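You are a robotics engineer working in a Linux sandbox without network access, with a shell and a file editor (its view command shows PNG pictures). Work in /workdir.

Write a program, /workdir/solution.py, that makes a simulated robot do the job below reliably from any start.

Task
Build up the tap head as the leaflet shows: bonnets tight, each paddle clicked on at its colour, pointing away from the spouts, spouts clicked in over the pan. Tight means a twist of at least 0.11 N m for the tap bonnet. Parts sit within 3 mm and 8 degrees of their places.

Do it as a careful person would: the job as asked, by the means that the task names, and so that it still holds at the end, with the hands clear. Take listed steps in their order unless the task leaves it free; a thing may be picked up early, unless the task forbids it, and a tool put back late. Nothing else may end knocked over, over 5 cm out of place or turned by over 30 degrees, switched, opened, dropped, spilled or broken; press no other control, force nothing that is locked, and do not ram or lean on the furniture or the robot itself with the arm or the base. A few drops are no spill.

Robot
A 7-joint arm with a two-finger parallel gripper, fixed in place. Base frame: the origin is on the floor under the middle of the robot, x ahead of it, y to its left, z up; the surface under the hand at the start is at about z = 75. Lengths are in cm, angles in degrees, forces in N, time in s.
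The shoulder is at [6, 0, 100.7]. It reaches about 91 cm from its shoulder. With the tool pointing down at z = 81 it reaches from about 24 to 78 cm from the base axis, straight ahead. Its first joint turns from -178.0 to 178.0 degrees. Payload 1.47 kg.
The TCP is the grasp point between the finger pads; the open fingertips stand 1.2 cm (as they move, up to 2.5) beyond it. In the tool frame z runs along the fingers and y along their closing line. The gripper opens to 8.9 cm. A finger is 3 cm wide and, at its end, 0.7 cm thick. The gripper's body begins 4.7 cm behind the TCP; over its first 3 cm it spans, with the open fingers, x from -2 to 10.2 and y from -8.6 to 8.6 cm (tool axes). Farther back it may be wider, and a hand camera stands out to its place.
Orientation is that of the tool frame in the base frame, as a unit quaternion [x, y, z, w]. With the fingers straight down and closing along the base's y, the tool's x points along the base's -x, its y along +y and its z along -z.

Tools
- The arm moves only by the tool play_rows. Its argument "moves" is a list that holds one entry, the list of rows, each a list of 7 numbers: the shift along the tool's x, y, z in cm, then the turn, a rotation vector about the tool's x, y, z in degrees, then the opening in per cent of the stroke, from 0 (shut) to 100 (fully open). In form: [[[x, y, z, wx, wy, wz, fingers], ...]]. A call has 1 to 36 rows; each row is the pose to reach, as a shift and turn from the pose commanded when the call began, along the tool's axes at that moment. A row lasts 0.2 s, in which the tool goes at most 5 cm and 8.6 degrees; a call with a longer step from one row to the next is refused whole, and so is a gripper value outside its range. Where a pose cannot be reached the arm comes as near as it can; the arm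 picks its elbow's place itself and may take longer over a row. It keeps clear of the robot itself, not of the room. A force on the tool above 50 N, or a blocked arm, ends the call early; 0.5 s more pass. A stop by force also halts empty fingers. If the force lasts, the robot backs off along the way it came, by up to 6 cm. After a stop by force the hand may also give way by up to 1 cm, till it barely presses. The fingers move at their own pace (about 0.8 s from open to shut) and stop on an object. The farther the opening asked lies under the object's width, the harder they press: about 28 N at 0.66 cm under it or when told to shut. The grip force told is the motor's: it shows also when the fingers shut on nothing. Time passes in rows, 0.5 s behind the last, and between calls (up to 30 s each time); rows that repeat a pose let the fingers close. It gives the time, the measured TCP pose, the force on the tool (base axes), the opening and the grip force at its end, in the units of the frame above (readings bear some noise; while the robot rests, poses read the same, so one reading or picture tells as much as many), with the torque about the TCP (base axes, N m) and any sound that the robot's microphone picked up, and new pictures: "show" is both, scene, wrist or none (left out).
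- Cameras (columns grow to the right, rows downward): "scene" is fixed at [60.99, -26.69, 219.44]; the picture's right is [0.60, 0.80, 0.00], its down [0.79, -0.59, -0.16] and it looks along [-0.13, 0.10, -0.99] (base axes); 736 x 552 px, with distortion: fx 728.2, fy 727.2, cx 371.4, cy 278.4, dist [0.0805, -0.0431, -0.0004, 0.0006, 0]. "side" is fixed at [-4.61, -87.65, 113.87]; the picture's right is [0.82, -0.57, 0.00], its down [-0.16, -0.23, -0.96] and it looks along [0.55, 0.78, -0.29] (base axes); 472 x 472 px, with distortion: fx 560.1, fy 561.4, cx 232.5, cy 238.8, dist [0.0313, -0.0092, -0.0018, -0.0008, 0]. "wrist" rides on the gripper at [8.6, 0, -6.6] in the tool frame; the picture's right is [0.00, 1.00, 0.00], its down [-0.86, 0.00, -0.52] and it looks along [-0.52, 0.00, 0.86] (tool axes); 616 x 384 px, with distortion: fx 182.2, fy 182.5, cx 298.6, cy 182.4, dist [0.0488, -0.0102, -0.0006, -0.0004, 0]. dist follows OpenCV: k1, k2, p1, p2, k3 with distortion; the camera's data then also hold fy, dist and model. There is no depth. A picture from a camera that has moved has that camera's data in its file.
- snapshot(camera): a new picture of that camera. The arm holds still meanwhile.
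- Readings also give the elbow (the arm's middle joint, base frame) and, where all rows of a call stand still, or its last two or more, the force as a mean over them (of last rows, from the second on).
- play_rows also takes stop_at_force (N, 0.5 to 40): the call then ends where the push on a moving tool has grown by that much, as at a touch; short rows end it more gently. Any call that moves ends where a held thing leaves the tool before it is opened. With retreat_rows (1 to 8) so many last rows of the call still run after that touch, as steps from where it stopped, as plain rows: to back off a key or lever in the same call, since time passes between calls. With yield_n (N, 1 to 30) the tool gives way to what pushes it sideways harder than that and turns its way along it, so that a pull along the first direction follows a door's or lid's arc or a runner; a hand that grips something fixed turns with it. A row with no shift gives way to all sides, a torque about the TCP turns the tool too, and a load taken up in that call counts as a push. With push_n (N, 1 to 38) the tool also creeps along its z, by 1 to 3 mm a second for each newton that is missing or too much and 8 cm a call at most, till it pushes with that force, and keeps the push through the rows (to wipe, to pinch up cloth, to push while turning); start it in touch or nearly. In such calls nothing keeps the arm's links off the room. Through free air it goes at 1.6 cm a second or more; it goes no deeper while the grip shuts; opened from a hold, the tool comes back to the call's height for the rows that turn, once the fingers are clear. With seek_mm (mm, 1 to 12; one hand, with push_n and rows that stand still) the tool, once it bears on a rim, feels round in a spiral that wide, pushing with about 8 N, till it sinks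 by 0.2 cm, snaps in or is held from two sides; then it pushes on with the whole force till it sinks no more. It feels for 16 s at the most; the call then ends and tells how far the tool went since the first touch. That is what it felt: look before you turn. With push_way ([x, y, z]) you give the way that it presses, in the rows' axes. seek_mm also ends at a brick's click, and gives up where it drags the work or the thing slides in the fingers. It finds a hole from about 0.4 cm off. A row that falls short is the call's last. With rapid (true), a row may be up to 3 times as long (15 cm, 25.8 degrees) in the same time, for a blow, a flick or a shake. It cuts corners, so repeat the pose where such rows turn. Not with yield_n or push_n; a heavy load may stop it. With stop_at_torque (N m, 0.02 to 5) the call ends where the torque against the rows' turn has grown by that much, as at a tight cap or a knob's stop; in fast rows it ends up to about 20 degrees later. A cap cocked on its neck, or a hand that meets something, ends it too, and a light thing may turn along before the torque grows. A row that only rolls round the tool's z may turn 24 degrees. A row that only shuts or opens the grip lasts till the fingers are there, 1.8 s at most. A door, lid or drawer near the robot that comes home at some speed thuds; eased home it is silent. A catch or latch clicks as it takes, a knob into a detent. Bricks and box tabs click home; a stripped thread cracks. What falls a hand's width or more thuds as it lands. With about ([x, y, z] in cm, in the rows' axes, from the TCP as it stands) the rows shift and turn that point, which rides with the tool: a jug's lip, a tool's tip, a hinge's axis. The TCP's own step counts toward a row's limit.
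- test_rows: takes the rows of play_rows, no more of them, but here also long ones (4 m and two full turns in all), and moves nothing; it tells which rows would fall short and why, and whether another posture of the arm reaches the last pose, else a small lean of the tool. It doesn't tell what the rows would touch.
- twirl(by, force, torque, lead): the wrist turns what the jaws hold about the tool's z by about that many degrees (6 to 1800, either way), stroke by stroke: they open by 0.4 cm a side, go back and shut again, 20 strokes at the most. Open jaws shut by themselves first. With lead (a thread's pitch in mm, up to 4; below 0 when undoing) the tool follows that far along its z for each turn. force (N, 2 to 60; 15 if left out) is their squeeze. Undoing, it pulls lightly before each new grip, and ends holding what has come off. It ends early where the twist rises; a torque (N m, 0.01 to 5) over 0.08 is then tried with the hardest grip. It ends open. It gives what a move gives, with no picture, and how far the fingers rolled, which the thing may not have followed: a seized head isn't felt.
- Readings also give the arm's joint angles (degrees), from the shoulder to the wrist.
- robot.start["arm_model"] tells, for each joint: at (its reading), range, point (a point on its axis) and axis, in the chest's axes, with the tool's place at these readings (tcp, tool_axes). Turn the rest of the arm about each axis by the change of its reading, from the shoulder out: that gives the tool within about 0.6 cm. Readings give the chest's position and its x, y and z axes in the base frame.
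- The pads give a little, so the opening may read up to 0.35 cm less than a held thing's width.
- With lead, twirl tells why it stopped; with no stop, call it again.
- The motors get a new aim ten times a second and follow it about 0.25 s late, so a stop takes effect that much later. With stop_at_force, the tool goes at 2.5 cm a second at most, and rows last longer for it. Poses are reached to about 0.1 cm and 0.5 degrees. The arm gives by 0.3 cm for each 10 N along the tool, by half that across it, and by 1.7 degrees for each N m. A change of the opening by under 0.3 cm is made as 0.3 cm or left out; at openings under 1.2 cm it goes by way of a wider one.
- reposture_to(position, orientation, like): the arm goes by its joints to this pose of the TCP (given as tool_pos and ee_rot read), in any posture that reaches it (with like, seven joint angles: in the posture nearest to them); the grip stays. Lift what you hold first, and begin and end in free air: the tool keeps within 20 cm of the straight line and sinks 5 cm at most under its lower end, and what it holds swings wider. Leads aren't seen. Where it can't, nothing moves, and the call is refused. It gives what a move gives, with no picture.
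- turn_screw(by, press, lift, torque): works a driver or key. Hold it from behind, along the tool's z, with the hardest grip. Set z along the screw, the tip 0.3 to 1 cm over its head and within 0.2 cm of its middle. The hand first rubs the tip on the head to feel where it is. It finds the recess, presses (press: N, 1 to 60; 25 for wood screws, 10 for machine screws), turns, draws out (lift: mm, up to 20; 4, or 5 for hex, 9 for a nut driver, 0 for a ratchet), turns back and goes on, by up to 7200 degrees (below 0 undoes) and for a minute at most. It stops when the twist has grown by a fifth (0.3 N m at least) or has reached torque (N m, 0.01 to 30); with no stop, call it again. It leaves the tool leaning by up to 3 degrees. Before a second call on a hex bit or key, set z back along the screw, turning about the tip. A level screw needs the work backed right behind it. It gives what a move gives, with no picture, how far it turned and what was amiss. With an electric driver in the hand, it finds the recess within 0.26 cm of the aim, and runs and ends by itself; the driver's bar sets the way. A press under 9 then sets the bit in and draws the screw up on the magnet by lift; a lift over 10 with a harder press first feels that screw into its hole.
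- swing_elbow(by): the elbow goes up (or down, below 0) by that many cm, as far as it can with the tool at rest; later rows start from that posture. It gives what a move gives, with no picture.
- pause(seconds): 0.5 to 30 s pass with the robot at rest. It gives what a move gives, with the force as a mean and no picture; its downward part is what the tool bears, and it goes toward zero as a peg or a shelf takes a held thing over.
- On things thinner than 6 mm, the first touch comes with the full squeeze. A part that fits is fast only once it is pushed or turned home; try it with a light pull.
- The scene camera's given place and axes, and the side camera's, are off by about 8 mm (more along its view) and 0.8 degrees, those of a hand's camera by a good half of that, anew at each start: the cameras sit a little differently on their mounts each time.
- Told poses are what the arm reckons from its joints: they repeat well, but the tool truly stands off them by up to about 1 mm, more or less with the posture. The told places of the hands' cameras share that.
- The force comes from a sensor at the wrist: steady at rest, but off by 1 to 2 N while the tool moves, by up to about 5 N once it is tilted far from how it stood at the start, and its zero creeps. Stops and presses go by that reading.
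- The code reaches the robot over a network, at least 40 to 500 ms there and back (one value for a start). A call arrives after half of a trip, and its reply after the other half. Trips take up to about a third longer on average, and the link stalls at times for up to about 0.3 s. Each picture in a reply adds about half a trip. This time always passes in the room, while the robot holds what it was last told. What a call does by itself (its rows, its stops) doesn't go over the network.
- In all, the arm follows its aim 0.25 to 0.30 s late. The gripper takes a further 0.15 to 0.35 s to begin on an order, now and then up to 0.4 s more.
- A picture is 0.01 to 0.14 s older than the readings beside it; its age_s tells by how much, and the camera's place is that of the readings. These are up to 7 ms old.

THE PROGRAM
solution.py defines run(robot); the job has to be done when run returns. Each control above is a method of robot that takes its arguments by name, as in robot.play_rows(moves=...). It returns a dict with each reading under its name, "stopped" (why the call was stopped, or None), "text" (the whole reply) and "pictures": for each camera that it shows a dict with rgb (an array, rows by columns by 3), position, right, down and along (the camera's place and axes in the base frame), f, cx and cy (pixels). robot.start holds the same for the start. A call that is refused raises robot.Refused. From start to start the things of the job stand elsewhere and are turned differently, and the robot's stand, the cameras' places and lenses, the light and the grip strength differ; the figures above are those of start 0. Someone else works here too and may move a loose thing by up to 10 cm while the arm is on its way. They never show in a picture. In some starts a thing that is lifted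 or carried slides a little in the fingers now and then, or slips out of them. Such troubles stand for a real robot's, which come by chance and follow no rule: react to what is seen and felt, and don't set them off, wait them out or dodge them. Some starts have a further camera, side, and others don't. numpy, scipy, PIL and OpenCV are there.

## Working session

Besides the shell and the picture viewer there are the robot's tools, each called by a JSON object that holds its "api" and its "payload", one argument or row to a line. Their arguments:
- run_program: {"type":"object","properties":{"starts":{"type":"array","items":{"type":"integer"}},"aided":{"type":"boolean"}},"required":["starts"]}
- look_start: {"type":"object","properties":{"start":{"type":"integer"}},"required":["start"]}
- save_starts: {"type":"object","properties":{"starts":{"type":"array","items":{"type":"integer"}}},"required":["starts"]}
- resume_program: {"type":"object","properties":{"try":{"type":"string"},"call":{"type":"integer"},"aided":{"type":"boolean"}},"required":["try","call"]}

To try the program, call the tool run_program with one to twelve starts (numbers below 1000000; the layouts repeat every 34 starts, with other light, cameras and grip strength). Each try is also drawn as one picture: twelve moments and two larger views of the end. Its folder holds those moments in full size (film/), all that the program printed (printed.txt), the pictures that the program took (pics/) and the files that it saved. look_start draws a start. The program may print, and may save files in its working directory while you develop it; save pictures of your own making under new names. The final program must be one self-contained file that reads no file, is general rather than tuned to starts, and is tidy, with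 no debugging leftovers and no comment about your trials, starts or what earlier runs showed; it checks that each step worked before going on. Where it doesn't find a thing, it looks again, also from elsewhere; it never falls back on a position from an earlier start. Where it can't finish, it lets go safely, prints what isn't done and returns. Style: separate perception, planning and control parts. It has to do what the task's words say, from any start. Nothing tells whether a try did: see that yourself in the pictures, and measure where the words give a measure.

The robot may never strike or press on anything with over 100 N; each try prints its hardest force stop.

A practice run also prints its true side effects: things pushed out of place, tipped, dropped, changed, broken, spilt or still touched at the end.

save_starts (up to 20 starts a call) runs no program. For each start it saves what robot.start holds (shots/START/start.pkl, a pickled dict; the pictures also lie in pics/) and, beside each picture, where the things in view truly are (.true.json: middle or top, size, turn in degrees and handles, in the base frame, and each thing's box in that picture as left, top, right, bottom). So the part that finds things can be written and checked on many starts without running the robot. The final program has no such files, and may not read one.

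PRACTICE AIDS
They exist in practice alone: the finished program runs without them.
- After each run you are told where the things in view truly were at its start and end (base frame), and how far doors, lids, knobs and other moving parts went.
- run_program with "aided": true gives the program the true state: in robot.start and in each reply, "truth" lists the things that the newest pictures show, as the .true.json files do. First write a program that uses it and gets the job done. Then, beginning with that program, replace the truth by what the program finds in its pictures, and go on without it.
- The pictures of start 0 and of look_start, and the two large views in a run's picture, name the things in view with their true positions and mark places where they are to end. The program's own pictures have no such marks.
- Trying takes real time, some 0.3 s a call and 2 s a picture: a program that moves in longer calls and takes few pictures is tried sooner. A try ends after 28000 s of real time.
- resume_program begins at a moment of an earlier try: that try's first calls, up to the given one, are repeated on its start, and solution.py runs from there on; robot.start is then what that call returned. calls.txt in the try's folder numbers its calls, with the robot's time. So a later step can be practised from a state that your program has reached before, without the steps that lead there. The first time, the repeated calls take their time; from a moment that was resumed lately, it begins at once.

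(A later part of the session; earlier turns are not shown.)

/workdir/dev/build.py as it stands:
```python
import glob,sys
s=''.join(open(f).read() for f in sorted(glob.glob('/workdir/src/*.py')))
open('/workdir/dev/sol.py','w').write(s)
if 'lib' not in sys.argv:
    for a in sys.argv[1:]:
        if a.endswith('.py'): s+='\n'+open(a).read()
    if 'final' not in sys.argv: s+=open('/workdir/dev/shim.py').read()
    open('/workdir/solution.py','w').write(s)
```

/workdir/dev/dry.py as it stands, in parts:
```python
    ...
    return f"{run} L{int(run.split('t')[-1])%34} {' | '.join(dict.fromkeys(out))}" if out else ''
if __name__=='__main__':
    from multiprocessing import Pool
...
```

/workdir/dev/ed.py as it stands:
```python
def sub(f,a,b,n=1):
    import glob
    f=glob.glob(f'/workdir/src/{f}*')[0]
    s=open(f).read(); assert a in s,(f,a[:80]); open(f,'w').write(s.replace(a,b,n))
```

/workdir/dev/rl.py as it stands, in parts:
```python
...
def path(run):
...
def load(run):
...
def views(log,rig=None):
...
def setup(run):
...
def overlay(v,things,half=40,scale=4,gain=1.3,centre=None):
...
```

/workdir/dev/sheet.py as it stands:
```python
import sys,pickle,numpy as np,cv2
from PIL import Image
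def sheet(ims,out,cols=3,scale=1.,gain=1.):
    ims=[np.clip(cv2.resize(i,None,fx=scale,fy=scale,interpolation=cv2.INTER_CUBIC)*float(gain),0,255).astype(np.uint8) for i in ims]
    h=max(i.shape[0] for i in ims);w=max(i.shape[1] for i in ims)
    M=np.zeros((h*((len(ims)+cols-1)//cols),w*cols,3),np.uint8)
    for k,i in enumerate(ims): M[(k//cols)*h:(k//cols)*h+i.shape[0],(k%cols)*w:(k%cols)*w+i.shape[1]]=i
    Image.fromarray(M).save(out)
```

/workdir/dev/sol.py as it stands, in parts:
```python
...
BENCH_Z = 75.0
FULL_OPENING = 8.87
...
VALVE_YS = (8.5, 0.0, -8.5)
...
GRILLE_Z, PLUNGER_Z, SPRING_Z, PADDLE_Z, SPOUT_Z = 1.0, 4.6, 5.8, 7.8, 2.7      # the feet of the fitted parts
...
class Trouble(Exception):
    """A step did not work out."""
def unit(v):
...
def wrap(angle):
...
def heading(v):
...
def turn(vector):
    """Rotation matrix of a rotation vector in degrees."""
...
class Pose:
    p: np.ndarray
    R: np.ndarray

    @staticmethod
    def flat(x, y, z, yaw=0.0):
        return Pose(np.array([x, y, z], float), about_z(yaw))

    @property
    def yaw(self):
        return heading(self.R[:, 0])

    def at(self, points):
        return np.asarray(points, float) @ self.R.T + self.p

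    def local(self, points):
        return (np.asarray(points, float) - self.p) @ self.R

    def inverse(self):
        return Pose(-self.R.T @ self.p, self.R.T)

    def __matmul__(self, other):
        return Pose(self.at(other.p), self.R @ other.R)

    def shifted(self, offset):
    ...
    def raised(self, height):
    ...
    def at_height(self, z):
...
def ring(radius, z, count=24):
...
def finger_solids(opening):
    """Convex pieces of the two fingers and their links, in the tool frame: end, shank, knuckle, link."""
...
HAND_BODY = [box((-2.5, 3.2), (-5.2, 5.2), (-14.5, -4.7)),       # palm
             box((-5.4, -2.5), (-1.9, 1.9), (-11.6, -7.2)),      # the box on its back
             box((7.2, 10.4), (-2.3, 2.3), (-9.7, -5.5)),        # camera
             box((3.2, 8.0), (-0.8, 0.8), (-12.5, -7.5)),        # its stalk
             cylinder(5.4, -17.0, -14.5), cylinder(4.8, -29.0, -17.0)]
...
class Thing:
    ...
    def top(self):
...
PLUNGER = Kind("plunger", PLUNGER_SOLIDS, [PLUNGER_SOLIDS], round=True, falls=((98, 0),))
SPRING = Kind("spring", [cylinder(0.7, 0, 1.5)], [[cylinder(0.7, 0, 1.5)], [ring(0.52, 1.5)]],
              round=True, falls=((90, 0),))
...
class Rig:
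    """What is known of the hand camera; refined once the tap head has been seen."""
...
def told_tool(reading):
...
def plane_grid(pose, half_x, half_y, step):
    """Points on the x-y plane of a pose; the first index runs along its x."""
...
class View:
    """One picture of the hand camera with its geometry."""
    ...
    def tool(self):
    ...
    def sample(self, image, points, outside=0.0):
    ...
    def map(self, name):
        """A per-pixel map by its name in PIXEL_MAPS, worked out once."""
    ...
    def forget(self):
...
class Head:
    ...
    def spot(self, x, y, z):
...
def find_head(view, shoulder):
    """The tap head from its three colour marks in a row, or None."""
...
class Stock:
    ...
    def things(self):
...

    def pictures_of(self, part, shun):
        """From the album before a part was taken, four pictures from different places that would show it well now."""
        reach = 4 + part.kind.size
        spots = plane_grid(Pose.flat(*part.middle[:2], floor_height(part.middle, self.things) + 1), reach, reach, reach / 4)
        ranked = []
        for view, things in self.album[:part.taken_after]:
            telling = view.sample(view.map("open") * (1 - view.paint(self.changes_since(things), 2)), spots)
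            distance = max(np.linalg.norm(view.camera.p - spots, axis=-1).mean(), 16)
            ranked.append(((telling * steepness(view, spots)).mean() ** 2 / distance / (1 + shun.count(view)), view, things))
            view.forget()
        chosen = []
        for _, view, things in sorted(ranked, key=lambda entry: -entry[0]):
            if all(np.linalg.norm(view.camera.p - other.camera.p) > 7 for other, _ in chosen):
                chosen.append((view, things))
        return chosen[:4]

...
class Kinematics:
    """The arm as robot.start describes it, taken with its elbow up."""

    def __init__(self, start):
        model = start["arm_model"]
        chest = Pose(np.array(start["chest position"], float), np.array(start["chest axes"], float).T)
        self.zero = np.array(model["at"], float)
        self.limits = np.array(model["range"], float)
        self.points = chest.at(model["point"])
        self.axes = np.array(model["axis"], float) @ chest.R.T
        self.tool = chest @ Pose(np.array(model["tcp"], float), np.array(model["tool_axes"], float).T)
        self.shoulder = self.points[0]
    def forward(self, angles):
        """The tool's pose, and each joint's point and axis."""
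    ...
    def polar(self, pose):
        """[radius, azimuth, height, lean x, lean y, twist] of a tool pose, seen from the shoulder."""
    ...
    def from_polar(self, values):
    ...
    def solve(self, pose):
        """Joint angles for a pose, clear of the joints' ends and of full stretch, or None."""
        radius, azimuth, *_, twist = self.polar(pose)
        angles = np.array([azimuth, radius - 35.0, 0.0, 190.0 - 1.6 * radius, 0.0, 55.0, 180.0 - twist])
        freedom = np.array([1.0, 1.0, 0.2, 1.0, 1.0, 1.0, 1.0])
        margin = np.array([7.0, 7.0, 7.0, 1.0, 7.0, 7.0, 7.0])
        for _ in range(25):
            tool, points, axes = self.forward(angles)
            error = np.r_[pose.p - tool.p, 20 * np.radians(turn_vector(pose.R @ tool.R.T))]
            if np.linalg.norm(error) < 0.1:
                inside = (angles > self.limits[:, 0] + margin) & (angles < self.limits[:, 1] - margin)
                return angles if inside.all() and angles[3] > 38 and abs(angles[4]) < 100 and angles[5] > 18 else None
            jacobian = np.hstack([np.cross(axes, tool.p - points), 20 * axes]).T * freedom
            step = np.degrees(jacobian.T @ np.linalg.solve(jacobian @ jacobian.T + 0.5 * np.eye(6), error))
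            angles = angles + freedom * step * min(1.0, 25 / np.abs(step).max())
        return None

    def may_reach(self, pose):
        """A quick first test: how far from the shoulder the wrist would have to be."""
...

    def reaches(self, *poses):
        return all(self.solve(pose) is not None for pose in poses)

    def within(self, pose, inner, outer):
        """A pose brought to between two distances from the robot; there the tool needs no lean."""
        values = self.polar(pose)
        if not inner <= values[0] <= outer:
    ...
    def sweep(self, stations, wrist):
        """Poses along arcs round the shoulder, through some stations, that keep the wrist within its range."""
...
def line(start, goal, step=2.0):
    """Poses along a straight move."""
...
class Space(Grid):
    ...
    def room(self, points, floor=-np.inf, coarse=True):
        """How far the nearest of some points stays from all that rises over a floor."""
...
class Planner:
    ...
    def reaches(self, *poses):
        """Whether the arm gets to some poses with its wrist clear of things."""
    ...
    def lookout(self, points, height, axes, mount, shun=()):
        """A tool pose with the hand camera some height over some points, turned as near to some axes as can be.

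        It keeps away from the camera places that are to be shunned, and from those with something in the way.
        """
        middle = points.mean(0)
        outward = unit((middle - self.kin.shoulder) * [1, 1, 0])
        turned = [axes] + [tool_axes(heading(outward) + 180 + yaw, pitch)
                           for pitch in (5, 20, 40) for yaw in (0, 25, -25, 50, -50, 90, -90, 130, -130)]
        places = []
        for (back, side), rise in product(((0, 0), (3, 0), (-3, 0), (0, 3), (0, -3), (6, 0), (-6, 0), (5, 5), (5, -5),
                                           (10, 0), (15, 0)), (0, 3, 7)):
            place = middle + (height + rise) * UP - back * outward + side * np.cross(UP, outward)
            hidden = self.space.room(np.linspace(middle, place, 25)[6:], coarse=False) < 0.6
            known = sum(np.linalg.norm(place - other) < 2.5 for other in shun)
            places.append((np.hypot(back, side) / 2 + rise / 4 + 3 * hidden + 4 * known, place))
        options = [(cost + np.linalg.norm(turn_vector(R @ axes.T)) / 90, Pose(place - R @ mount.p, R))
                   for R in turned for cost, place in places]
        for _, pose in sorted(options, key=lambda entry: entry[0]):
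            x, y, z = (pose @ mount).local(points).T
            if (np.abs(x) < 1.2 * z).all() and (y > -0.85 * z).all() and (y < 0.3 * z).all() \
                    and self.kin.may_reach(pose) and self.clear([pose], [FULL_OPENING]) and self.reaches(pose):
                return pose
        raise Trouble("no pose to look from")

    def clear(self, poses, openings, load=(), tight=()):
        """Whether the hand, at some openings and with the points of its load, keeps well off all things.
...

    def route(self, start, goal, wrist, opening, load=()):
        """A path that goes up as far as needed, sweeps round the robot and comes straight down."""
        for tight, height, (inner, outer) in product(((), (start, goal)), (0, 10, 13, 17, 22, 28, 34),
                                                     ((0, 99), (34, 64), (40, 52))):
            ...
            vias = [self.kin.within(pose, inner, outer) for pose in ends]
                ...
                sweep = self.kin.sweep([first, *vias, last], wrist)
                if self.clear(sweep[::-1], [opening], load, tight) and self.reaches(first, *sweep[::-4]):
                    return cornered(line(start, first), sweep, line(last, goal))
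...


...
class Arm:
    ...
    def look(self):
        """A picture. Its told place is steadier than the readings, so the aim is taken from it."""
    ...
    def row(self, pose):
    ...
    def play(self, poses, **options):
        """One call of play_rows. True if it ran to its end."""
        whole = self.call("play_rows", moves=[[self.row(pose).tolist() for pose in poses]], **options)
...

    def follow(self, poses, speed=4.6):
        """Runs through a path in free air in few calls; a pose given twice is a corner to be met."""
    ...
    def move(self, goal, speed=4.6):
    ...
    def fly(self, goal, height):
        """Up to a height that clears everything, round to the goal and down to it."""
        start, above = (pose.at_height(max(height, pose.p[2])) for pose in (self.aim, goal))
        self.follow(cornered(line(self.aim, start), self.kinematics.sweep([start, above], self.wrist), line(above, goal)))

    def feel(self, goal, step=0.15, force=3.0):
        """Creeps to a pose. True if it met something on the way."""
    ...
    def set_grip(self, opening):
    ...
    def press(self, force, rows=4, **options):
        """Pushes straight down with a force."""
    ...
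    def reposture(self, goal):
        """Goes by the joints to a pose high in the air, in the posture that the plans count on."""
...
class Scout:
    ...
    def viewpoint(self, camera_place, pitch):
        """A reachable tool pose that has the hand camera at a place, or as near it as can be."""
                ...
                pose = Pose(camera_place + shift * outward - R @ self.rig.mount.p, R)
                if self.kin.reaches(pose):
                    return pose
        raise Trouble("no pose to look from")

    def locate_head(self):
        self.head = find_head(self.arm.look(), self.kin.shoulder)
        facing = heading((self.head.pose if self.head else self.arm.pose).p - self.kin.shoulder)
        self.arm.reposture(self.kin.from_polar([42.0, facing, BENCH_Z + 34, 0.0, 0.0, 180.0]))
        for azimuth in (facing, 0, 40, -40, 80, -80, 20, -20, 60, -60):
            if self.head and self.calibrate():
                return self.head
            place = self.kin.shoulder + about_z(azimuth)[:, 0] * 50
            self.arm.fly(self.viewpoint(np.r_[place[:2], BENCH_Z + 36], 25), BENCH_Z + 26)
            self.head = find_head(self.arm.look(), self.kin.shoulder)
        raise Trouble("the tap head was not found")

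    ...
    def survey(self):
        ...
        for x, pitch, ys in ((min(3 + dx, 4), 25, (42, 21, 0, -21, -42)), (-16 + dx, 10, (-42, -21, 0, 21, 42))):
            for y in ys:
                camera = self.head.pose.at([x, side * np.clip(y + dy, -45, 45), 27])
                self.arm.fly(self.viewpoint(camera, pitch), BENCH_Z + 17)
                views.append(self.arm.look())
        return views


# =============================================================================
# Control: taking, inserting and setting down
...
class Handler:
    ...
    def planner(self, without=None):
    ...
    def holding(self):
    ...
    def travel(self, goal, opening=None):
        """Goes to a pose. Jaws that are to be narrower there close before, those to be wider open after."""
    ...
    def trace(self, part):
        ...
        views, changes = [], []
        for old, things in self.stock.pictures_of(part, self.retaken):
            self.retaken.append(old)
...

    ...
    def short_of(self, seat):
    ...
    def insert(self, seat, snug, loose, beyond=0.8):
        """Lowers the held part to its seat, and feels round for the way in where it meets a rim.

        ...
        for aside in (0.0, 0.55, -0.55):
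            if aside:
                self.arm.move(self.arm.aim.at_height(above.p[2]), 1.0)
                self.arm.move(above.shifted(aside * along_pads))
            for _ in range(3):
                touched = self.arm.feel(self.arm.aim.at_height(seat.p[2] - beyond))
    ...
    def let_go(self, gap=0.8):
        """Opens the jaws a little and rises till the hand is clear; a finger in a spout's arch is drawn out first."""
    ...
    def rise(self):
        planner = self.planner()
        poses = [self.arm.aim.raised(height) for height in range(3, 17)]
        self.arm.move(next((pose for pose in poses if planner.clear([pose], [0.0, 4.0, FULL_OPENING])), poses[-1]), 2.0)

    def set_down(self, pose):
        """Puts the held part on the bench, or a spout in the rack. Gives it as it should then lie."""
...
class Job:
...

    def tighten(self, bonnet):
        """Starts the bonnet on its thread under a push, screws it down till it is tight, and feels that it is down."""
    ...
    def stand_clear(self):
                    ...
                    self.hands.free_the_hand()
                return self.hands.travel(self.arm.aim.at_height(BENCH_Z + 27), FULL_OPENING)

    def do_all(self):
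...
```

```bash
cd /workdir && cp -r src dev/src_ctx8 && cat > /tmp/e1.py <<'EOF'
from ed import sub
# 1 insert
sub('80','''            if aside:
                self.arm.move(self.arm.aim.at_height(above.p[2]), 1.0)
                self.arm.move(above.shifted(aside * along_pads))
''','''            self.arm.move(self.arm.aim.at_height(above.p[2]), 1.0)
            self.arm.move(above.shifted(aside * along_pads))
''')
# 3 clear for all openings
sub('55','''self.kin.may_reach(pose) and self.clear([pose], [FULL_OPENING]) and self.reaches(pose):''','''self.kin.may_reach(pose) and self.roomy(pose) and self.reaches(pose):''')
sub('55','''    def route(self, start''','''    def roomy(self, pose):
        """Whether the hand keeps well off all things at a pose, however wide its jaws are."""
        return self.clear([pose], [0.0, 4.0, FULL_OPENING])

    def route(self, start''')
sub('55','''hidden = self.space.room(np.linspace(middle, place, 25)[6:], coarse=False) < 0.6''','''hidden = self.space.room(np.linspace(middle, place, 25)[8:], coarse=False) < 0.6''')
sub('30','''    def pictures_of(self, part, shun):
        """From the album before a part was taken, four pictures from different places that would show it well now."""''','''    def pictures_of(self, part, shun, roomy):
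        """From the album before a part was taken, four pictures that would show it well now and can be taken again."""''')
sub('30','''            if all(np.linalg.norm(view.camera.p - other.camera.p) > 7 for other, _ in chosen):''','''            if all(np.linalg.norm(view.camera.p - other.camera.p) > 7 for other, _ in chosen) and roomy(view.tool):''')
sub('80','''self.stock.pictures_of(part, self.retaken):''','''self.stock.pictures_of(part, self.retaken, self.planner().roomy):''')
# 5 rise
sub('80','''        planner = self.planner()
        poses = [self.arm.aim.raised(height) for height in range(3, 17)]
        self.arm.move(next((pose for pose in poses if planner.clear([pose], [0.0, 4.0, FULL_OPENING])), poses[-1]), 2.0)
''','''        planner, path = self.planner(), []
        for height in range(1, 17):
            pose = self.arm.aim.raised(height)
            path += line(path[-1] if path else self.arm.aim, self.kin.drawn_in(pose) if height > 5 else pose)
            if height > 2 and planner.roomy(path[-1]):
                break
        self.arm.follow(path, 2.1)
''')
sub('70','''        start, above = (pose.at_height(max(height, pose.p[2])) for pose in (self.aim, goal))
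''','''        start, above = (self.kinematics.drawn_in(pose.at_height(max(height, pose.p[2]))) for pose in (self.aim, goal))
''')
# 6 roll margin apart
sub('50','''        """Joint angles for a pose, clear of the joints' ends and of full stretch, or None."""''','''        """Joint angles for a pose, clear of the joints' ends and of full stretch, or None. The last joint may be anywhere."""''')
sub('50','''        margin = np.array([7.0, 7.0, 7.0, 1.0, 7.0, 7.0, 7.0])''','''        margin = np.array([7.0, 7.0, 7.0, 1.0, 7.0, 7.0, -np.inf])''')
sub('50','''    def reaches(self, *poses):
        return all(self.solve(pose) is not None for pose in poses)
''','''    def reaches(self, pose):
        angles = self.solve(pose)
        return angles is not None and abs(angles[6]) < self.MOST_ROLL

    def drawn_in(self, pose):
        """A pose brought toward the robot by as much as keeps the arm from full stretch."""
        inward = unit((self.shoulder - pose.p) * [1, 1, 0])
        poses = (pose.shifted(shift * inward) for shift in range(0, 20))
        return next((nearer for nearer in poses if self.solve(nearer) is not None), pose)
''')
sub('50','''    """The arm as robot.start describes it, taken with its elbow up."""
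''','''    """The arm as robot.start describes it, taken with its elbow up."""
    MOST_ROLL = 168.0                            # of the last joint, at a pose where there is work to do
''')
sub('55','''    def reaches(self, *poses):
        """Whether the arm gets to some poses with its wrist clear of things."""
        for pose in poses:
            angles = self.kin.solve(pose)
            if angles is None or self.space.room(self.kin.forward(angles)[1][4] + ring(6.0, -6.0)) < 0.5:
''','''    def reaches(self, *poses, roll=Kinematics.MOST_ROLL):
        """Whether the arm gets to some poses with its wrist clear of things."""
        for pose in poses:
            angles = self.kin.solve(pose)
            if angles is None or abs(angles[6]) > roll \\
                    or self.space.room(self.kin.forward(angles)[1][4] + ring(6.0, -6.0)) < 0.5:
''')
sub('55','''self.reaches(first, *sweep[::-4]):''','''self.reaches(first, *sweep[::-4], roll=np.inf):''')
# 4 viewpoint radius, untangle
sub('80','''                if self.kin.reaches(pose):
                    return pose
        raise Trouble("no pose to look from")

    def locate_head(self):
        self.head = find_head(self.arm.look(), self.kin.shoulder)
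        facing = heading((self.head.pose if self.head else self.arm.pose).p - self.kin.shoulder)
        self.arm.reposture(self.kin.from_polar([42.0, facing, BENCH_Z + 34, 0.0, 0.0, 180.0]))
''','''                if self.kin.polar(pose)[0] > 27 and self.kin.reaches(pose):
                    return pose
        raise Trouble("no pose to look from")

    def home(self, azimuth):
        return self.kin.from_polar([42.0, azimuth, BENCH_Z + 34, 0.0, 0.0, 180.0])

    def untangle(self):
        """Brings the arm back into the posture that the plans count on, by way of the free air over the bench."""
        home = self.home(heading(self.head.pose.p - self.kin.shoulder))
        with suppress(Trouble):
            self.arm.fly(home, BENCH_Z + 27)
        if self.arm.pose.p[2] > BENCH_Z + 24:
            self.arm.reposture(home)

    def locate_head(self):
        self.head = find_head(self.arm.look(), self.kin.shoulder)
        facing = heading((self.head.pose if self.head else self.arm.pose).p - self.kin.shoulder)
        self.arm.reposture(self.home(facing))
''')
sub('80','''            for y in ys:
                camera =''','''            for y in ys:
                if self.arm.tangled:
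                    self.untangle()
                camera =''')
sub('80','''                self.arm.fly(self.viewpoint(camera, pitch), BENCH_Z + 17)
                views.append(self.arm.look())
        return views
''','''                self.arm.fly(self.viewpoint(camera, pitch), BENCH_Z + 17)
                views.append(self.arm.look())
        if self.arm.tangled:
            self.untangle()
        return views
''')
sub('70','''    @property
    def gripping(self):''','''    @property
    def tangled(self):
        """Whether the posture has wandered far from the one with the elbow on top."""
        first, second, third = self.reading["joint angles"][:3]
        return abs(third) > 70 or second < -70 or abs(wrap(first - self.kinematics.polar(self.pose)[1])) > 80

    @property
    def gripping(self):''')
# 7 bonnet
sub('80','''        self.arm.look()
        self.arm.feel(grip, 0.4, 4.0)
        self.arm.set_grip(2.4)
        if not self.arm.gripping or self.hands.short_of(grip) > 0.5:
            raise Trouble("the bonnet could not be gripped")
        self.arm.press(5)
''','''        self.arm.look()
        self.grip_bonnet(grip)
        if self.failures:                        # it may have dropped past the start of its thread
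            self.arm.feel(grip.raised(2.0), 0.3, 4.0)
            self.arm.feel(grip)
            self.arm.set_grip(4.4)
            self.grip_bonnet(grip)
        self.arm.press(5)
''')
sub('80','''    def tighten(self, bonnet):''','''    def grip_bonnet(self, grip):
        self.arm.feel(grip, 0.4, 4.0)
        self.arm.set_grip(2.4)
        if not self.arm.gripping or self.hands.short_of(grip) > 0.5:
            raise Trouble("the bonnet could not be gripped")

    def tighten(self, bonnet):''')
# last resort
sub('80','''                return self.hands.travel(self.arm.aim.at_height(BENCH_Z + 27), FULL_OPENING)
''','''                return self.hands.travel(self.arm.kinematics.drawn_in(self.arm.aim.at_height(BENCH_Z + 27)), FULL_OPENING)
        with suppress(Trouble):
            if self.hands.holding():
                self.arm.feel(self.arm.aim.at_height(BENCH_Z + 2.5), 0.4)
            self.hands.let_go()
''')
EOF
dev/py /tmp/e1.py && python dev/build.py lib && cat > /tmp/t1.py <<'EOF'
from rl import *
import os
# posture statistics in normal runs: how often "tangled" would fire
for run in sorted(glob.glob('/workdir/runs/023_start*'))+sorted(glob.glob('/workdir/runs/027_start*')):
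    if not os.path.exists(run+'/log.pkl'): continue
    log=pickle.load(open(run+'/log.pkl','rb')); kin=Kinematics(log[0][2]); A=[]
    for n,kw,r,w in log[3:]:
        if 'joint angles' in r and 'tool_pos' in r:
            j=r['joint angles']; p=kin.polar(told_tool(r)); A.append([abs(j[2]),j[1],abs(wrap(j[0]-p[1])),p[0],'survey' in w])
    A=np.array(A); t=(A[:,0]>70)|(A[:,1]<-70)|(A[:,2]>80)
    print(run[-12:],len(A),A[:,0].max(),A[:,1].min(),A[:,2].max().round(),A[:,3].min().round(),t.sum(),(t&(A[:,4]>0)).sum())
EOF
dev/py /tmp/t1.py; grep -n "range" start0/*.json 2>/dev/null | head -3; dev/py -c "
import pickle;print(pickle.load(open('shots/0/start.pkl','rb'))['arm_model']['range'])"
```

```text
023_start145 329 70.9 -64.0 68.0 23.0 1 0
023_start153 312 53.6 -30.6 41.0 31.0 0 0
023_start154 312 154.1 -53.8 154.0 23.0 47 0
023_start156 306 47.1 -35.2 45.0 25.0 0 0
023_start158 375 70.1 -75.4 61.0 20.0 2 1
023_start159 318 62.6 -66.2 54.0 20.0 0 0
023_start162 298 57.8 -41.6 58.0 29.0 0 0
023_start163 346 63.4 -63.8 62.0 23.0 0 0
023_start165 294 44.7 -52.6 44.0 25.0 0 0
023_start169 317 69.3 -66.1 63.0 22.0 0 0
027_start178 533 52.5 -54.6 50.0 26.0 0 0
027_start179 532 73.1 -76.1 62.0 20.0 3 1
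027_start180 122 54.4 -73.7 56.0 20.0 1 1
027_start181 361 53.1 -80.1 53.0 17.0 3 1
027_start182 220 174.6 -76.4 173.0 19.0 41 32
027_start183 377 48.1 -30.2 40.0 31.0 0 0
027_start184 296 84.0 -115.6 114.0 14.0 31 19
027_start185 710 174.9 -78.7 175.0 19.0 33 15
[[-175.0, 175.0], [-116.0, 118.0], [-175.0, 175.0], [-3.0, 181.0], [-175.0, 175.0], [-95.0, 178.0], [-175.0, 175.0]]
```

```bash
cd /workdir && cat > dev/springviews.py <<'EOF'
"""collect in_place views over valves -> /tmp/valve_views.pkl"""
from rl import *
import os
from multiprocessing import Pool
def one(run):
    run=os.path.basename(run)
    try: log,vs,rig,head=setup(run)
    except Exception as e: return []
    out=[]
    for v in vs:
        if 'in_place' in v.where:
            # which valve is nearest to the camera foot
            c=head.pose.local(v.camera.p)
            y=min(VALVE_YS,key=lambda y:abs(y-c[1]))
            prev=[w for _,_,_,w in log[max(0,v.i-14):v.i]]
            tag=next((k for w in prev[::-1] for k in ('seat_spring','seat_plunger','seat_bonnet','seat_pan','seat_grille','seat_paddle','seat_spout','survey') if k in w),'?')
            v.forget(); out.append((run,v.i,tag,y,head.pose.p,head.pose.R,v.picture,v.told.p,v.told.R,v.opening,v.focal,v.centre,v.dist,[rig.mount.p,rig.mount.R,rig.error.p,rig.error.R,rig.wood,rig.white]))
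    return out
runs=[r for k in ('018','019','020','023','026','027') for r in sorted(glob.glob(f'/workdir/runs/{k}_start*')) if os.path.exists(r+'/log.pkl')]
with Pool(4) as p: A=sum(p.map(one,runs,1),[])
pickle.dump(A,open('/tmp/valve_views.pkl','wb'))
import collections; print(collections.Counter(a[2] for a in A))
EOF
time dev/py dev/springviews.py 2>&1 | tail -3; nproc; free -g | head -2
```

```text
Counter({'survey': 94, 'seat_plunger': 61, 'seat_spring': 54, 'seat_bonnet': 50, 'seat_paddle': 47, 'seat_spout': 42, 'seat_grille': 27, 'seat_pan': 22})
2
               total        used        free      shared  buff/cache   available
Mem:               3           0           0           0           2           3
real	0m17.768s
user	0m30.558s
sys	0m3.618s
```

```bash
cd /workdir && cat > /tmp/t2.py <<'EOF'
from rl import *
A=pickle.load(open('/tmp/valve_views.pkl','rb'))
def mk(a):
    run,i,tag,y,hp,hR,img,tp,tR,op,f,c,d,r=a
    rig=Rig(Pose(r[0],r[1]),Pose(r[2],r[3]),r[4],r[5])
    v=View(dict(rgb=img,position=tp,right=tR[:,0],down=tR[:,1],along=tR[:,2],f=f[0],fy=f[1],cx=c[0],cy=c[1],dist=d),op,rig)
    return v,Pose(hp,hR)@Pose.flat(0,y,0)
if __name__=='__main__':
  tiles=[]
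  sel=[a for a in A if a[2]=='seat_spring']
  sel=[a for a in sel if a[0][:3] in('027','026')]+[a for a in sel if a[0][:3] not in('027','026')][::2]+[a for a in A if a[2]=='seat_plunger'][::6]
  for a in sel[:60]:
    v,p=mk(a)
    P=plane_grid(p.raised(7.3),1.6,1.6,0.025)
    im=np.clip(v.sample(v.rgb,P)*170/v.map('level'),0,255).astype(np.uint8).copy()
    off=p.local(v.camera.p)
    cv2.putText(im,f"{a[0][:3]}_{a[0][9:]} {a[1]}",(1,10),0,.35,(255,0,255),1)
    cv2.putText(im,f"{np.hypot(*off[:2]):.1f} {off[2]:.0f}",(1,125),0,.35,(255,0,255),1)
    tiles.append(im)
  while len(tiles)%10: tiles.append(tiles[0]*0)
  cv2.imwrite('v/a.png',np.vstack([np.hstack(tiles[k:k+10]) for k in range(0,len(tiles),10)])[...,::-1])
EOF
dev/py /tmp/t2.py
```

```text
(no output)
```

View /workdir/v/a.png

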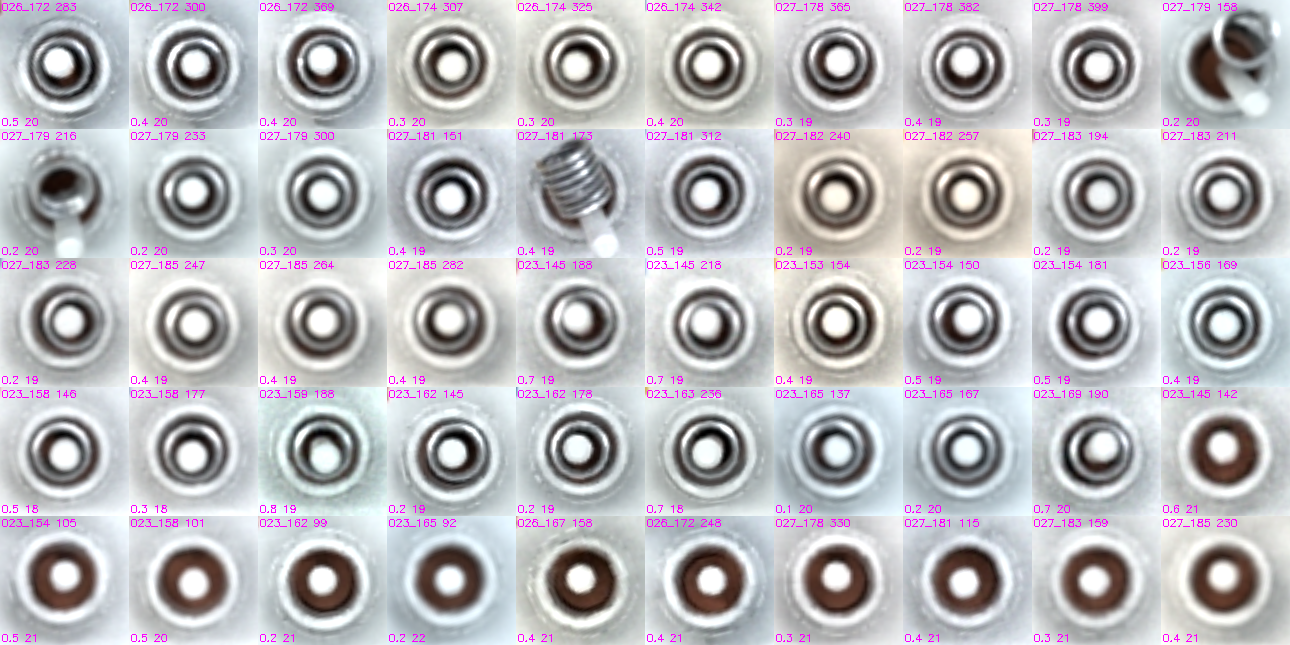

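```bash
cd /workdir && grep -n -A9 "fitting the spring" runs/027_start179/out.txt | head -50; grep -n -A8 "fitting the spring" runs/027_start181/out.txt | head -24; cat > /tmp/t3.py <<'EOF'
from rl import *
sys.path.insert(0,'/tmp')
from t2 import A,mk
for tag in ('seat_spring','seat_plunger'):
  R=[]
  for a in A:
    if a[2]!=tag: continue
    v,p=mk(a)
    L=cv2.GaussianBlur(v.map('light'),(0,0),1.0)/v.map('level')
    C=plane_grid(p.raised(9.2),0.45,0.45,0.03).reshape(-1,1,3)
    s=v.sample(L,C+ring(0.12,0,8)).mean(1)-np.median(v.sample(L,C+ring(0.42,0,12)),1)
    k=s.argmax(); off=p.local(C[k,0])[:2]
    cup=(v.sample(v.map('tint'),p.at(np.vstack([ring(r,5.6) for r in (.5,.6,.7)])))[:,1]>.25).mean()
    top=plane_grid(p.raised(7.3),0.2,0.2,0.04).reshape(-1,1,3)
    lg=np.log(v.map('light')+.15*v.map('level'))
    co=v.sample(lg,top+ring(.62,0,20)); ho=np.minimum(v.sample(lg,top+ring(.44,0,20)),v.sample(lg,top+ring(.8,0,20)))
    rs=np.sort(np.tanh((co-ho)/.2),1)[:,:14].mean(1).max()
    R.append((s[k],*off,cup,rs,a[0],a[1]))
  X=np.array([r[:5] for r in R]); print(tag,len(X)); print(np.percentile(X,[0,5,10,50,90,100],axis=0).round(2))
  for r in sorted(R)[:5]: print(np.round(r[:5],2),r[5:])
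EOF
dev/py /tmp/t3.py
```

```text
33:[138] fitting the spring of the red valve
34-[140]   seen spring 0.91 [0.   0.09] [34.3   0.53 75.  ]
35-[143]   seen spring 0.49 [0. 0.] [34.3   0.53 75.  ]
36-[145]   took spring 0 1.48 17.8 [ 28.   1.  78.   0.  -0. 179.]
37-[150]   down True 1.99
38-[151]   seek [-0.29  0.08  0.5 ] stopped in row 4: it sank and bears again, or is held from two sides; 
39-[152]   down True 0.5
40-[153]   seek [-0.5   0.51  0.37] stopped in row 4: it sank and bears again, or is held from two sides; 
41:[158] While fitting the spring of the red valve: the spring does not show at its place
42-[168]   traced spring [55. 10. 82.] -> (array([54.9, 10. , 82.8]), 12, 0.33) true ([54.9, 10.0, 82.7], 0)
43-[192]   seen spring 0.9 [-0.01  0.03] [37.55  7.97 75.  ]
44-[195]   seen spring 0.44 [0. 0.] [37.55  7.97 75.  ]
45-[197]   took spring 0 1.48 18.9 [ 33.  14.  78.   0.  -0. 216.]
46-[202]   down True 2.03
47-[203]   seek [ 0.5  -0.25  1.63] None
48-[204]   down True 1.64
49-[205]   seek [ 0.35 -0.7   0.77] stopped in row 4: it sank and bears again, or is held from two sides; 
50-[206]   down True 0.78
--
54:[216] fitting the spring of the yellow valve
55-[218]   seen spring 0.92 [0.04 0.03] [38.45 11.66 75.  ]
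56-[221]   seen spring 0.44 [0. 0.] [38.45 11.66 75.  ]
57-[223]   took spring 0 1.36 17.0 [ 34.  20.  78.   0.  -0. 180.]
58-[228]   down False -0.13
59:[233] fitting the spring of the blue valve
60-[235]   seen spring 0.14 [-0.18 -0.05] [54.85  9.98 82.01]
61:[235] While fitting the spring of the blue valve: the spring is not where it was
62-[245]   traced spring [55. 10. 83.] -> (array([55.4,  9.4, 82.6]), 17, 0.32) true ([55.2, 9.4, 82.7], 22)
63-[270]   seen spring 0.34 [0. 0.] [55.52  9.26 81.92]
64-[273]   seen spring 0.43 [-0.01 -0.01] [55.51  9.25 81.92]
65-[275]   took spring 0 1.48 18.8 [ 50.  11.  85.   0.   0. 149.]
66-[285]   seen spring 0.78 [-0.24 -0.38] [33.81 36.47 75.  ]
67-[288]   seen spring 0.44 [0. 0.] [33.81 36.47 75.  ]
68-[290]   took spring 0 1.44 19.3 [ 46.  53.  78.   0.  -0. 177.]
69-[295]   down True -0.16
70-[300] fitting the bonnet of the red valve
34:[133] fitting the spring of the red valve
35-[135]   seen spring 0.81 [-0.01  0.  ] [43.12 54.73 75.  ]
36-[138]   seen spring 0.47 [0. 0.] [43.12 54.73 75.  ]
37-[140]   took spring 0 1.43 21.9 [ 66.  56.  78.   0.  -0. 184.]
38-[145]   down True 2.8
39-[146]   seek [ 0.19  0.07 -0.1 ] stopped in row 4: it sank and bears again, or is held from two sides; 
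40:[151] fitting the spring of the yellow valve
41-[153]   seen spring 0.92 [-0.    0.07] [47.16 40.63 75.96]
42-[156]   seen spring 0.43 [0. 0.] [47.16 40.63 75.96]
43-[158]   took spring 0 1.41 6.0 [ 58.  45.  79.   0.  -0. 175.]
44-[163]   down True 2.73
45-[164]   seek [-0.06 -0.06  1.95] stopped in row 4: it sank and bears again, or is held from two sides; 
46-[165]   down True 1.96
47-[166]   seek [-0.02  0.23  1.46] stopped in row 4: it sank and bears again, or is held from two sides; 
48-[167]   down True 1.47
--
50:[173] fitting the spring of the blue valve
51-[175]   seen spring 1.87 [-0.74  0.02] [39.27 26.95 75.7 ]
52-[178]   seen spring 0.35 [0. 0.] [39.27 26.95 75.7 ]
53-[180]   took spring 1 1.36 6.2 [ 42.  39.  78.   0.   0. 179.]
54-[190]   seen spring 2.23 [0.04 0.16] [34.47 32.1  75.7 ]
55-[193]   seen spring 0.42 [0. 0.] [34.47 32.1  75.7 ]
56-[195]   took spring 1 1.36 5.3 [ 45.  48.  78.  -0.   0. 170.]
57-[205]   seen spring 0.81 [ 0.06 -0.7 ] [34.48 27.59 75.  ]
seat_spring 54
[[ 0.39 -0.15 -0.09  0.    0.5 ]
 [ 0.83 -0.06 -0.06  0.    0.77]
 [ 0.98 -0.03 -0.06  0.01  0.92]
 [ 1.1   0.03  0.    0.12  1.  ]
 [ 1.16  0.11  0.11  0.26  1.  ]
 [ 1.23  0.33  0.3   0.6   1.  ]]
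[0.39 0.33 0.3  0.   0.56] ('027_start181', 173)
[0.48 0.21 0.15 0.6  0.5 ] ('027_start179', 158)
[0.57 0.24 0.24 0.24 0.87] ('027_start179', 216)
[0.96 0.03 0.15 0.08 0.98] ('027_start183', 194)
[ 0.96  0.09 -0.03  0.11  0.98] ('023_start169', 174)
seat_plunger 61
[[ 1.03 -0.12 -0.12  0.75  0.4 ]
 [ 1.1  -0.09 -0.09  0.78  0.42]
 [ 1.11 -0.06 -0.09  0.81  0.43]
 [ 1.16 -0.   -0.    0.9   0.5 ]
 [ 1.22  0.06  0.06  1.    0.58]
 [ 1.29  0.09  0.09  1.    0.64]]
[ 1.03 -0.06  0.09  0.94  0.64] ('027_start183', 176)
[ 1.09 -0.06  0.    0.96  0.58] ('023_start165', 122)
[ 1.1  -0.   -0.06  0.92  0.5 ] ('027_start179', 121)
[ 1.1  -0.06 -0.06  0.92  0.48] ('027_start183', 159)
[ 1.1  -0.06  0.03  0.75  0.51] ('023_start169', 143)
```

```bash
cd /workdir && cat > /tmp/t4.py <<'EOF'
import glob,re,sys
kind=sys.argv[1]
for f in sorted(glob.glob('/workdir/runs/0[12]*_start*/out.txt')):
    if int(f.split('/')[3][:3])<18: continue
    cur=None;res=[]
    for l in open(f):
        l=re.sub(r'^\[\d+\] ','',l.rstrip())
        if l.startswith('fitting the') or l.startswith('tight') or l.startswith('click'):
            cur=[] if kind in l and l.startswith('fitting') else None
            if cur is not None: res.append(cur)
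        elif cur is not None:
            if l.strip().startswith('down'): cur.append(l.split()[-1])
            elif l.strip().startswith('seek'): cur.append(re.sub(r'\s+',' ',l[l.index('['):l.index(']')+1]))
            elif l.startswith('While'): cur.append('X')
    if res: print(f.split('/')[3].replace('_start',':'),' | '.join(' '.join(r) for r in res)[:230])
EOF
python /tmp/t4.py spring
```

```text
022:136 -0.15 | -0.15 | 2.51 [-0.07 -0.11 -0.15]
022:137 2.71 [-0.14 0.19 -0.16] | 2.68 [-0.1 -0.17 -0.17] | 2.66 [ 0.09 0.05 -0.15]
022:138 -0.16 | -0.14 | 2.6 [-0.21 -0.23 -0.13]
022:139 -0.18 | X | -0.2
022:140 -0.11 | -0.1 | X
022:141 -0.23 | -0.19 | 2.56 [-0.11 -0.18 -0.17]
022:142 -0.1 | 2.69 [-0.12 0.08 -0.09] | -0.1
022:143 -0.14 | 2.67 [-0.04 -0.23 0.47] 0.47 [-0.05 0.05 -0.13] | -0.14
023:145 -0.1 | -0.09 | -0.09
023:153 -0.04 | -0.02 | -0.04
023:154 -0.15 | -0.14 | 2.78 [-0.1 -0.17 -0.19]
023:156 -0.13 | 2.63 [ 0.04 -0.18 -0.14] | 2.83 [-0.05 -0.05 -0.21]
023:158 -0.18 | 2.64 [-0.19 -0.07 -0.16] | -0.16
023:159 -0.13 | -0.12 | -0.11
023:162 2.57 [ 0.13 0.16 -0.14] | -0.11 | 2.85 [-0.23 0.34 0.64] 0.64 [-0.28 0.02 -0.15]
023:163 2.74 [ 0.32 -0.36 0.56] 0.56 [-0.11 -0.09 -0.14] | X 2.71 [ 0.52 -0.07 1.85] 1.8 [ 0.37 0.05 -0.13] | -0.23
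023:165 -0.17 | -0.18 | -0.18
023:169 -0.16 | 2.74 [ 0.19 0. -0.15] | 2.71 [-0.1 0.01 -0.16]
026:172 2.65 [ 0.05 -0.02 -0.17] | -0.18 | X X -0.17
026:174 X -0.15 | 2.6 [-0.12 -0.22 -0.17] | -0.18
027:178 -0.11 | -0.15 | -0.15
027:179 1.99 [-0.29 0.08 0.5 ] 0.5 [-0.5 0.51 0.37] X 2.03 [ 0.5 -0.25 1.63] 1.64 [ 0.35 -0.7 0.77] 0.78 [-0.43 -0.15 0.37] 0.37 [-0.02 -0.18 0.28] | -0.13 | X -0.16
027:181 2.8 [ 0.19 0.07 -0.1 ] | 2.73 [-0.06 -0.06 1.95] 1.96 [-0.02 0.23 1.46] 1.47 [ 0.05 0.13 -0.1 ] | X X -0.1
027:182 -0.14 | -0.12 | X X X X X
027:183 2.75 [ 0.18 0.08 -0.1 ] | -0.09 | -0.1
027:185 -0.12 | -0.11 | 2.63 [ 0.27 0.06 -0.1 ]
```

```bash
cd /workdir && cat > /tmp/t5.py <<'EOF'
from rl import *
tiles=[]
for run in ('027_start179','027_start181','023_start163','023_start162','023_start153'):
    log,vs,rig,head=setup(run)
    for v in vs:
        if 'seat_spring' in v.where and 'carry' in v.where and 'set_down' not in v.where:
            c=head.pose.local(v.tool.p); y=min(VALVE_YS,key=lambda y:abs(y-c[1]))
            sp=Thing(SPRING,head.spot(0,y,6.45+4)); pl=Thing(PLUNGER,head.spot(0,y,PLUNGER_Z))
            im=overlay(v,[sp,pl],half=32,scale=4,gain=170/v.map('level'),centre=sp.pose.p)
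            cv2.putText(im,f"{run[:3]}_{run[9:]} {v.i}",(1,12),0,.45,(255,255,0),1); tiles.append(im)
tiles=tiles[:20]
while len(tiles)%5: tiles.append(tiles[0]*0)
cv2.imwrite('v/a.png',np.vstack([np.hstack(tiles[k:k+5]) for k in range(0,len(tiles),5)])[...,::-1])
EOF
dev/py /tmp/t5.py
```

```text
(no output)
```

View /workdir/v/a.png

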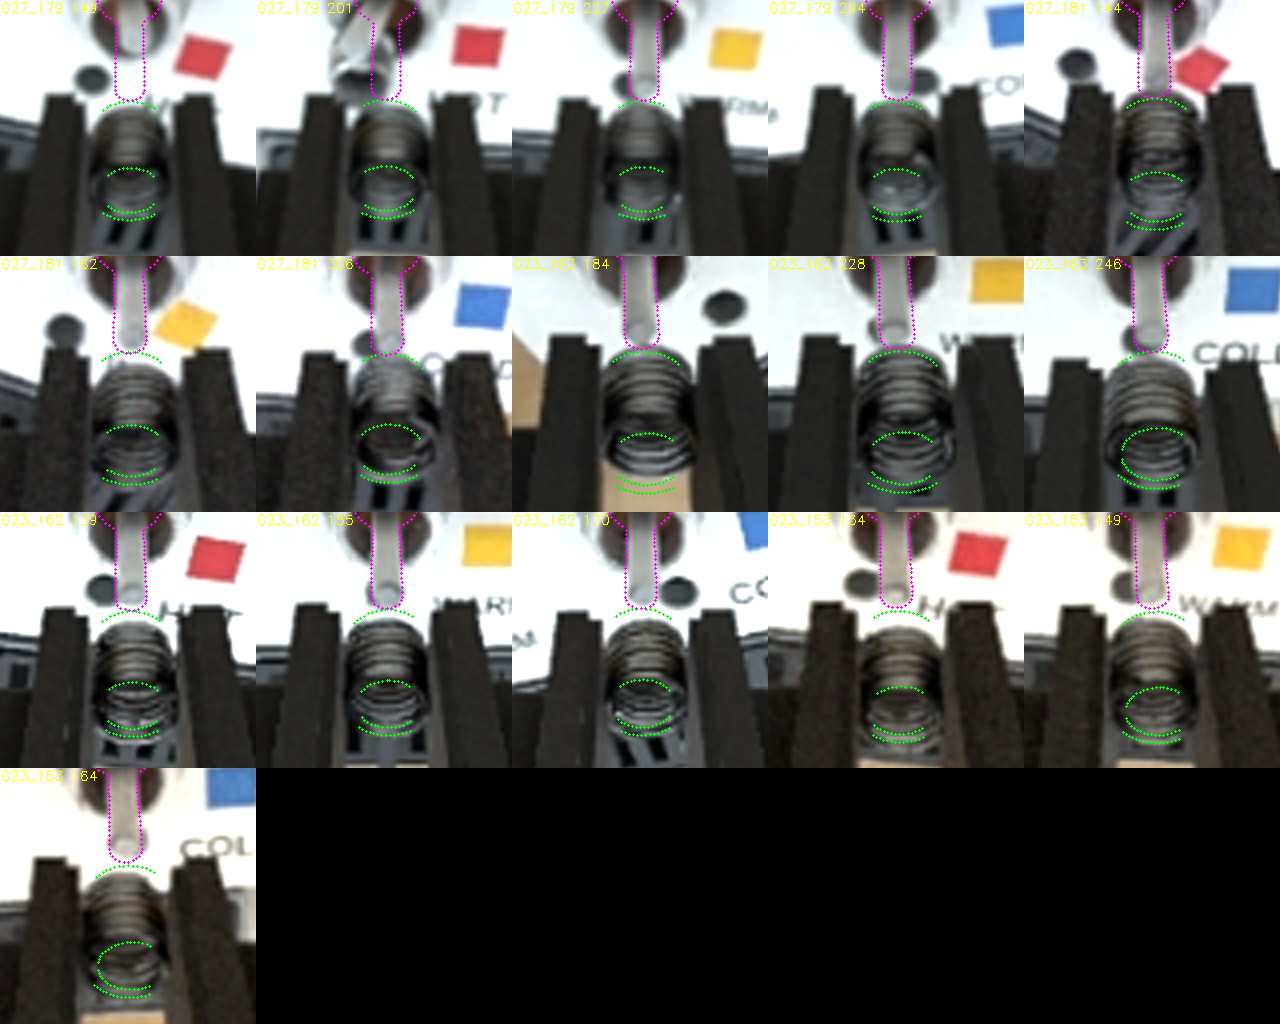

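```bash
cd /workdir && sed -n 14,36p runs/027_start179/out.txt | cut -c1-150; cat > /tmp/t6.py <<'EOF'
from rl import *
log,vs,rig,head=setup('027_start179')
pl=Thing(PLUNGER,head.spot(0,8.5,PLUNGER_Z)); tiles=[]
for v in vs:
    if 75<v.i<150 and (v.sample(v.map('open'),pl.pose.at(ring(1,3)))>.99).all() and np.linalg.norm(v.camera.p-pl.pose.p)<35:
        im=overlay(v,[pl],half=30,scale=4,gain=170/v.map('level')); cv2.putText(im,f"{v.i}",(1,12),0,.45,(255,0,0),1); tiles.append(im)
while len(tiles)%5: tiles.append(tiles[0]*0)
cv2.imwrite('v/a.png',np.vstack([np.hstack(tiles[k:k+5]) for k in range(0,len(tiles),5)])[...,::-1])
for i in range(145,151):
    n,kw,r,w=log[i]
    if n=='play_rows':
        a=told_tool(log[i-1][2] if 'tool_pos' in log[i-1][2] else log[i-2][2])
        print(i,[tuple(head.pose.local(a.at(row[:3])).round(1).tolist()) for row in kw['moves'][0]][-8:])
EOF
dev/py /tmp/t6.py
```

```text
[72]   seen grille 0.49 [0.01 0.03] [ 30.12 -14.09  75.05]
[74]   took grille 0 0.6 25.0 [ 28. -30.  79.   0.  -0. 215.]
[79]   down True 0.02
[86]   fitted grille 0.84 [ 0.   -0.05  0.  ] 0.4
[86] fitting the plunger of the red valve
[89]   seen plunger 0.57 [0.   0.04] [51.51 35.79 75.05]
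[92]   seen plunger 0.45 [0. 0.] [51.51 35.79 75.05]
[94]   took plunger 0 0.56 24.4 [ 58.  38.  80.   0.  -0. 178.]
[99]   down True 0.03
[104] fitting the plunger of the yellow valve
[106]   seen plunger 0.61 [0.   0.08] [38.69 15.4  75.05]
[109]   seen plunger 0.46 [ 0. -0.] [38.69 15.4  75.05]
[111]   took plunger 0 0.56 24.9 [ 36.  25.  80.   0.  -0. 182.]
[116]   down True 0.2
[121] fitting the plunger of the blue valve
[123]   seen plunger 0.45 [ 0.06 -0.02] [57.63 16.51 75.05]
[126]   seen plunger 0.44 [ 0.01 -0.  ] [57.64 16.51 75.05]
[128]   took plunger 0 0.56 24.4 [ 54.  18.  80.   0.  -0. 248.]
[133]   down True 0.02
[138] fitting the spring of the red valve
[140]   seen spring 0.91 [0.   0.09] [34.3   0.53 75.  ]
[143]   seen spring 0.49 [0. 0.] [34.3   0.53 75.  ]
[145]   took spring 0 1.48 17.8 [ 28.   1.  78.   0.  -0. 179.]
145 [(-21.1, -0.4, 3.1), (-21.1, -0.4, 3.1), (-21.1, -0.4, 3.1)]
146 [(-21.1, -0.4, 3.8), (-21.1, -0.4, 4.5), (-21.1, -0.4, 5.1), (-21.1, -0.4, 5.1)]
147 [(-21.1, -0.4, 8.7), (-21.1, -0.4, 8.7)]
148 [(-13.9, 1.8, 17.0), (-10.3, 3.2, 17.0), (-6.8, 4.8, 16.9), (-3.4, 6.6, 16.9), (0.0, 8.6, 16.9), (0.0, 8.6, 16.9), (0.0, 8.6, 13.6), (0.0, 8.6, 13.6)]
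150 [(0.1, 8.5, 10.5), (0.1, 8.5, 10.3), (0.1, 8.5, 10.2), (0.1, 8.5, 10.0), (0.1, 8.5, 9.9), (0.1, 8.5, 9.8), (0.1, 8.5, 9.6), (0.1, 8.5, 9.5)]
```

View /workdir/v/a.png

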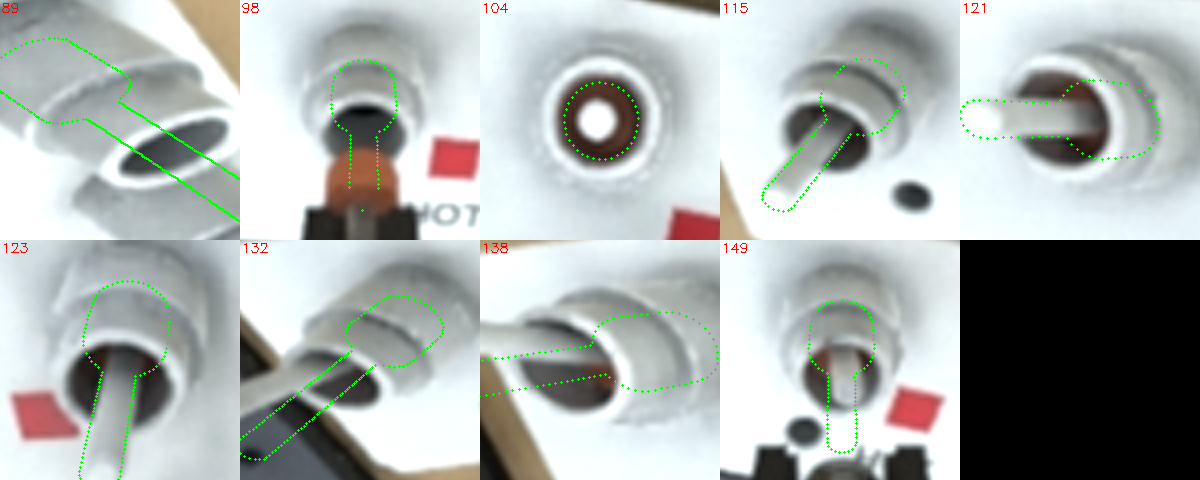

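```bash
cd /workdir && cat > /tmp/t7.py <<'EOF'
from rl import *
log,vs,rig,head=setup('027_start179')
stem=head.spot(0,8.5,0).at([[0,0,z] for z in np.arange(7,9.21,.1)])
def gap(tool,op):
    S=finger_solids(op)+HAND_BODY; P=tool.local(stem); out=[]
    for s in S:
        f=ConvexHull(s).equations; out.append((P@f[:,:3].T+f[:,3]).max(1).min()-.3)
    return round(min(out),2),int(np.argmin(out))
for i in range(122,132):
    n,kw,r,w=log[i]
    if n=='play_rows':
        j=i-1
        while 'tool_pos' not in log[j][2]: j-=1
        a=told_tool(log[j][2]); o0=log[j][2]['opening']; o1=r['opening']
        G=[(gap(a@Pose(np.array(row[:3]),turn(row[3:6])),o),k,round(o,1)) for k,row in enumerate(kw['moves'][0]) for o in np.linspace(o0,o1,5)]
        print(i,len(kw['moves'][0]),min(G),head.pose.local(r['tool_pos']).round(1),r['ft_force'],w[-3:])
EOF
dev/py /tmp/t7.py
```

```text
122 18 ((np.float64(2.45), 4), 9, np.float64(8.9)) [ 1.5  6.9 10. ] [0.0, 0.2, 0.0] all
124 3 ((np.float64(-0.29), 4), 0, np.float64(2.2)) [ 1.5  6.8 10. ] [-0.8, 0.1, 0.2] all
125 10 ((np.float64(1.49), 4), 0, np.float64(2.2)) [ 2.4 15.9 11. ] [-0.3, 0.0, -0.4] all
127 20 ((np.float64(2.74), 9), 19, np.float64(2.2)) [ 2.3 16.   5.1] [0.0, 0.1, -0.4] all
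128 3 ((np.float64(2.77), 9), 0, np.float64(0.6)) [ 2.3 16.   5.1] [0.0, 0.1, -0.4] all
129 4 ((np.float64(3.43), 9), 0, np.float64(0.6)) [ 2.4 16.   7.1] [0.1, 0.2, -0.6] all
130 2 ((np.float64(5.52), 2), 0, np.float64(0.6)) [ 2.4 16.  10.6] [-0.1, 0.3, -0.4] all
131 19 ((np.float64(5.04), 0), 3, np.float64(0.6)) [ 0.6 -8.6 13.7] [-0.2, 0.0, -0.5] all
```

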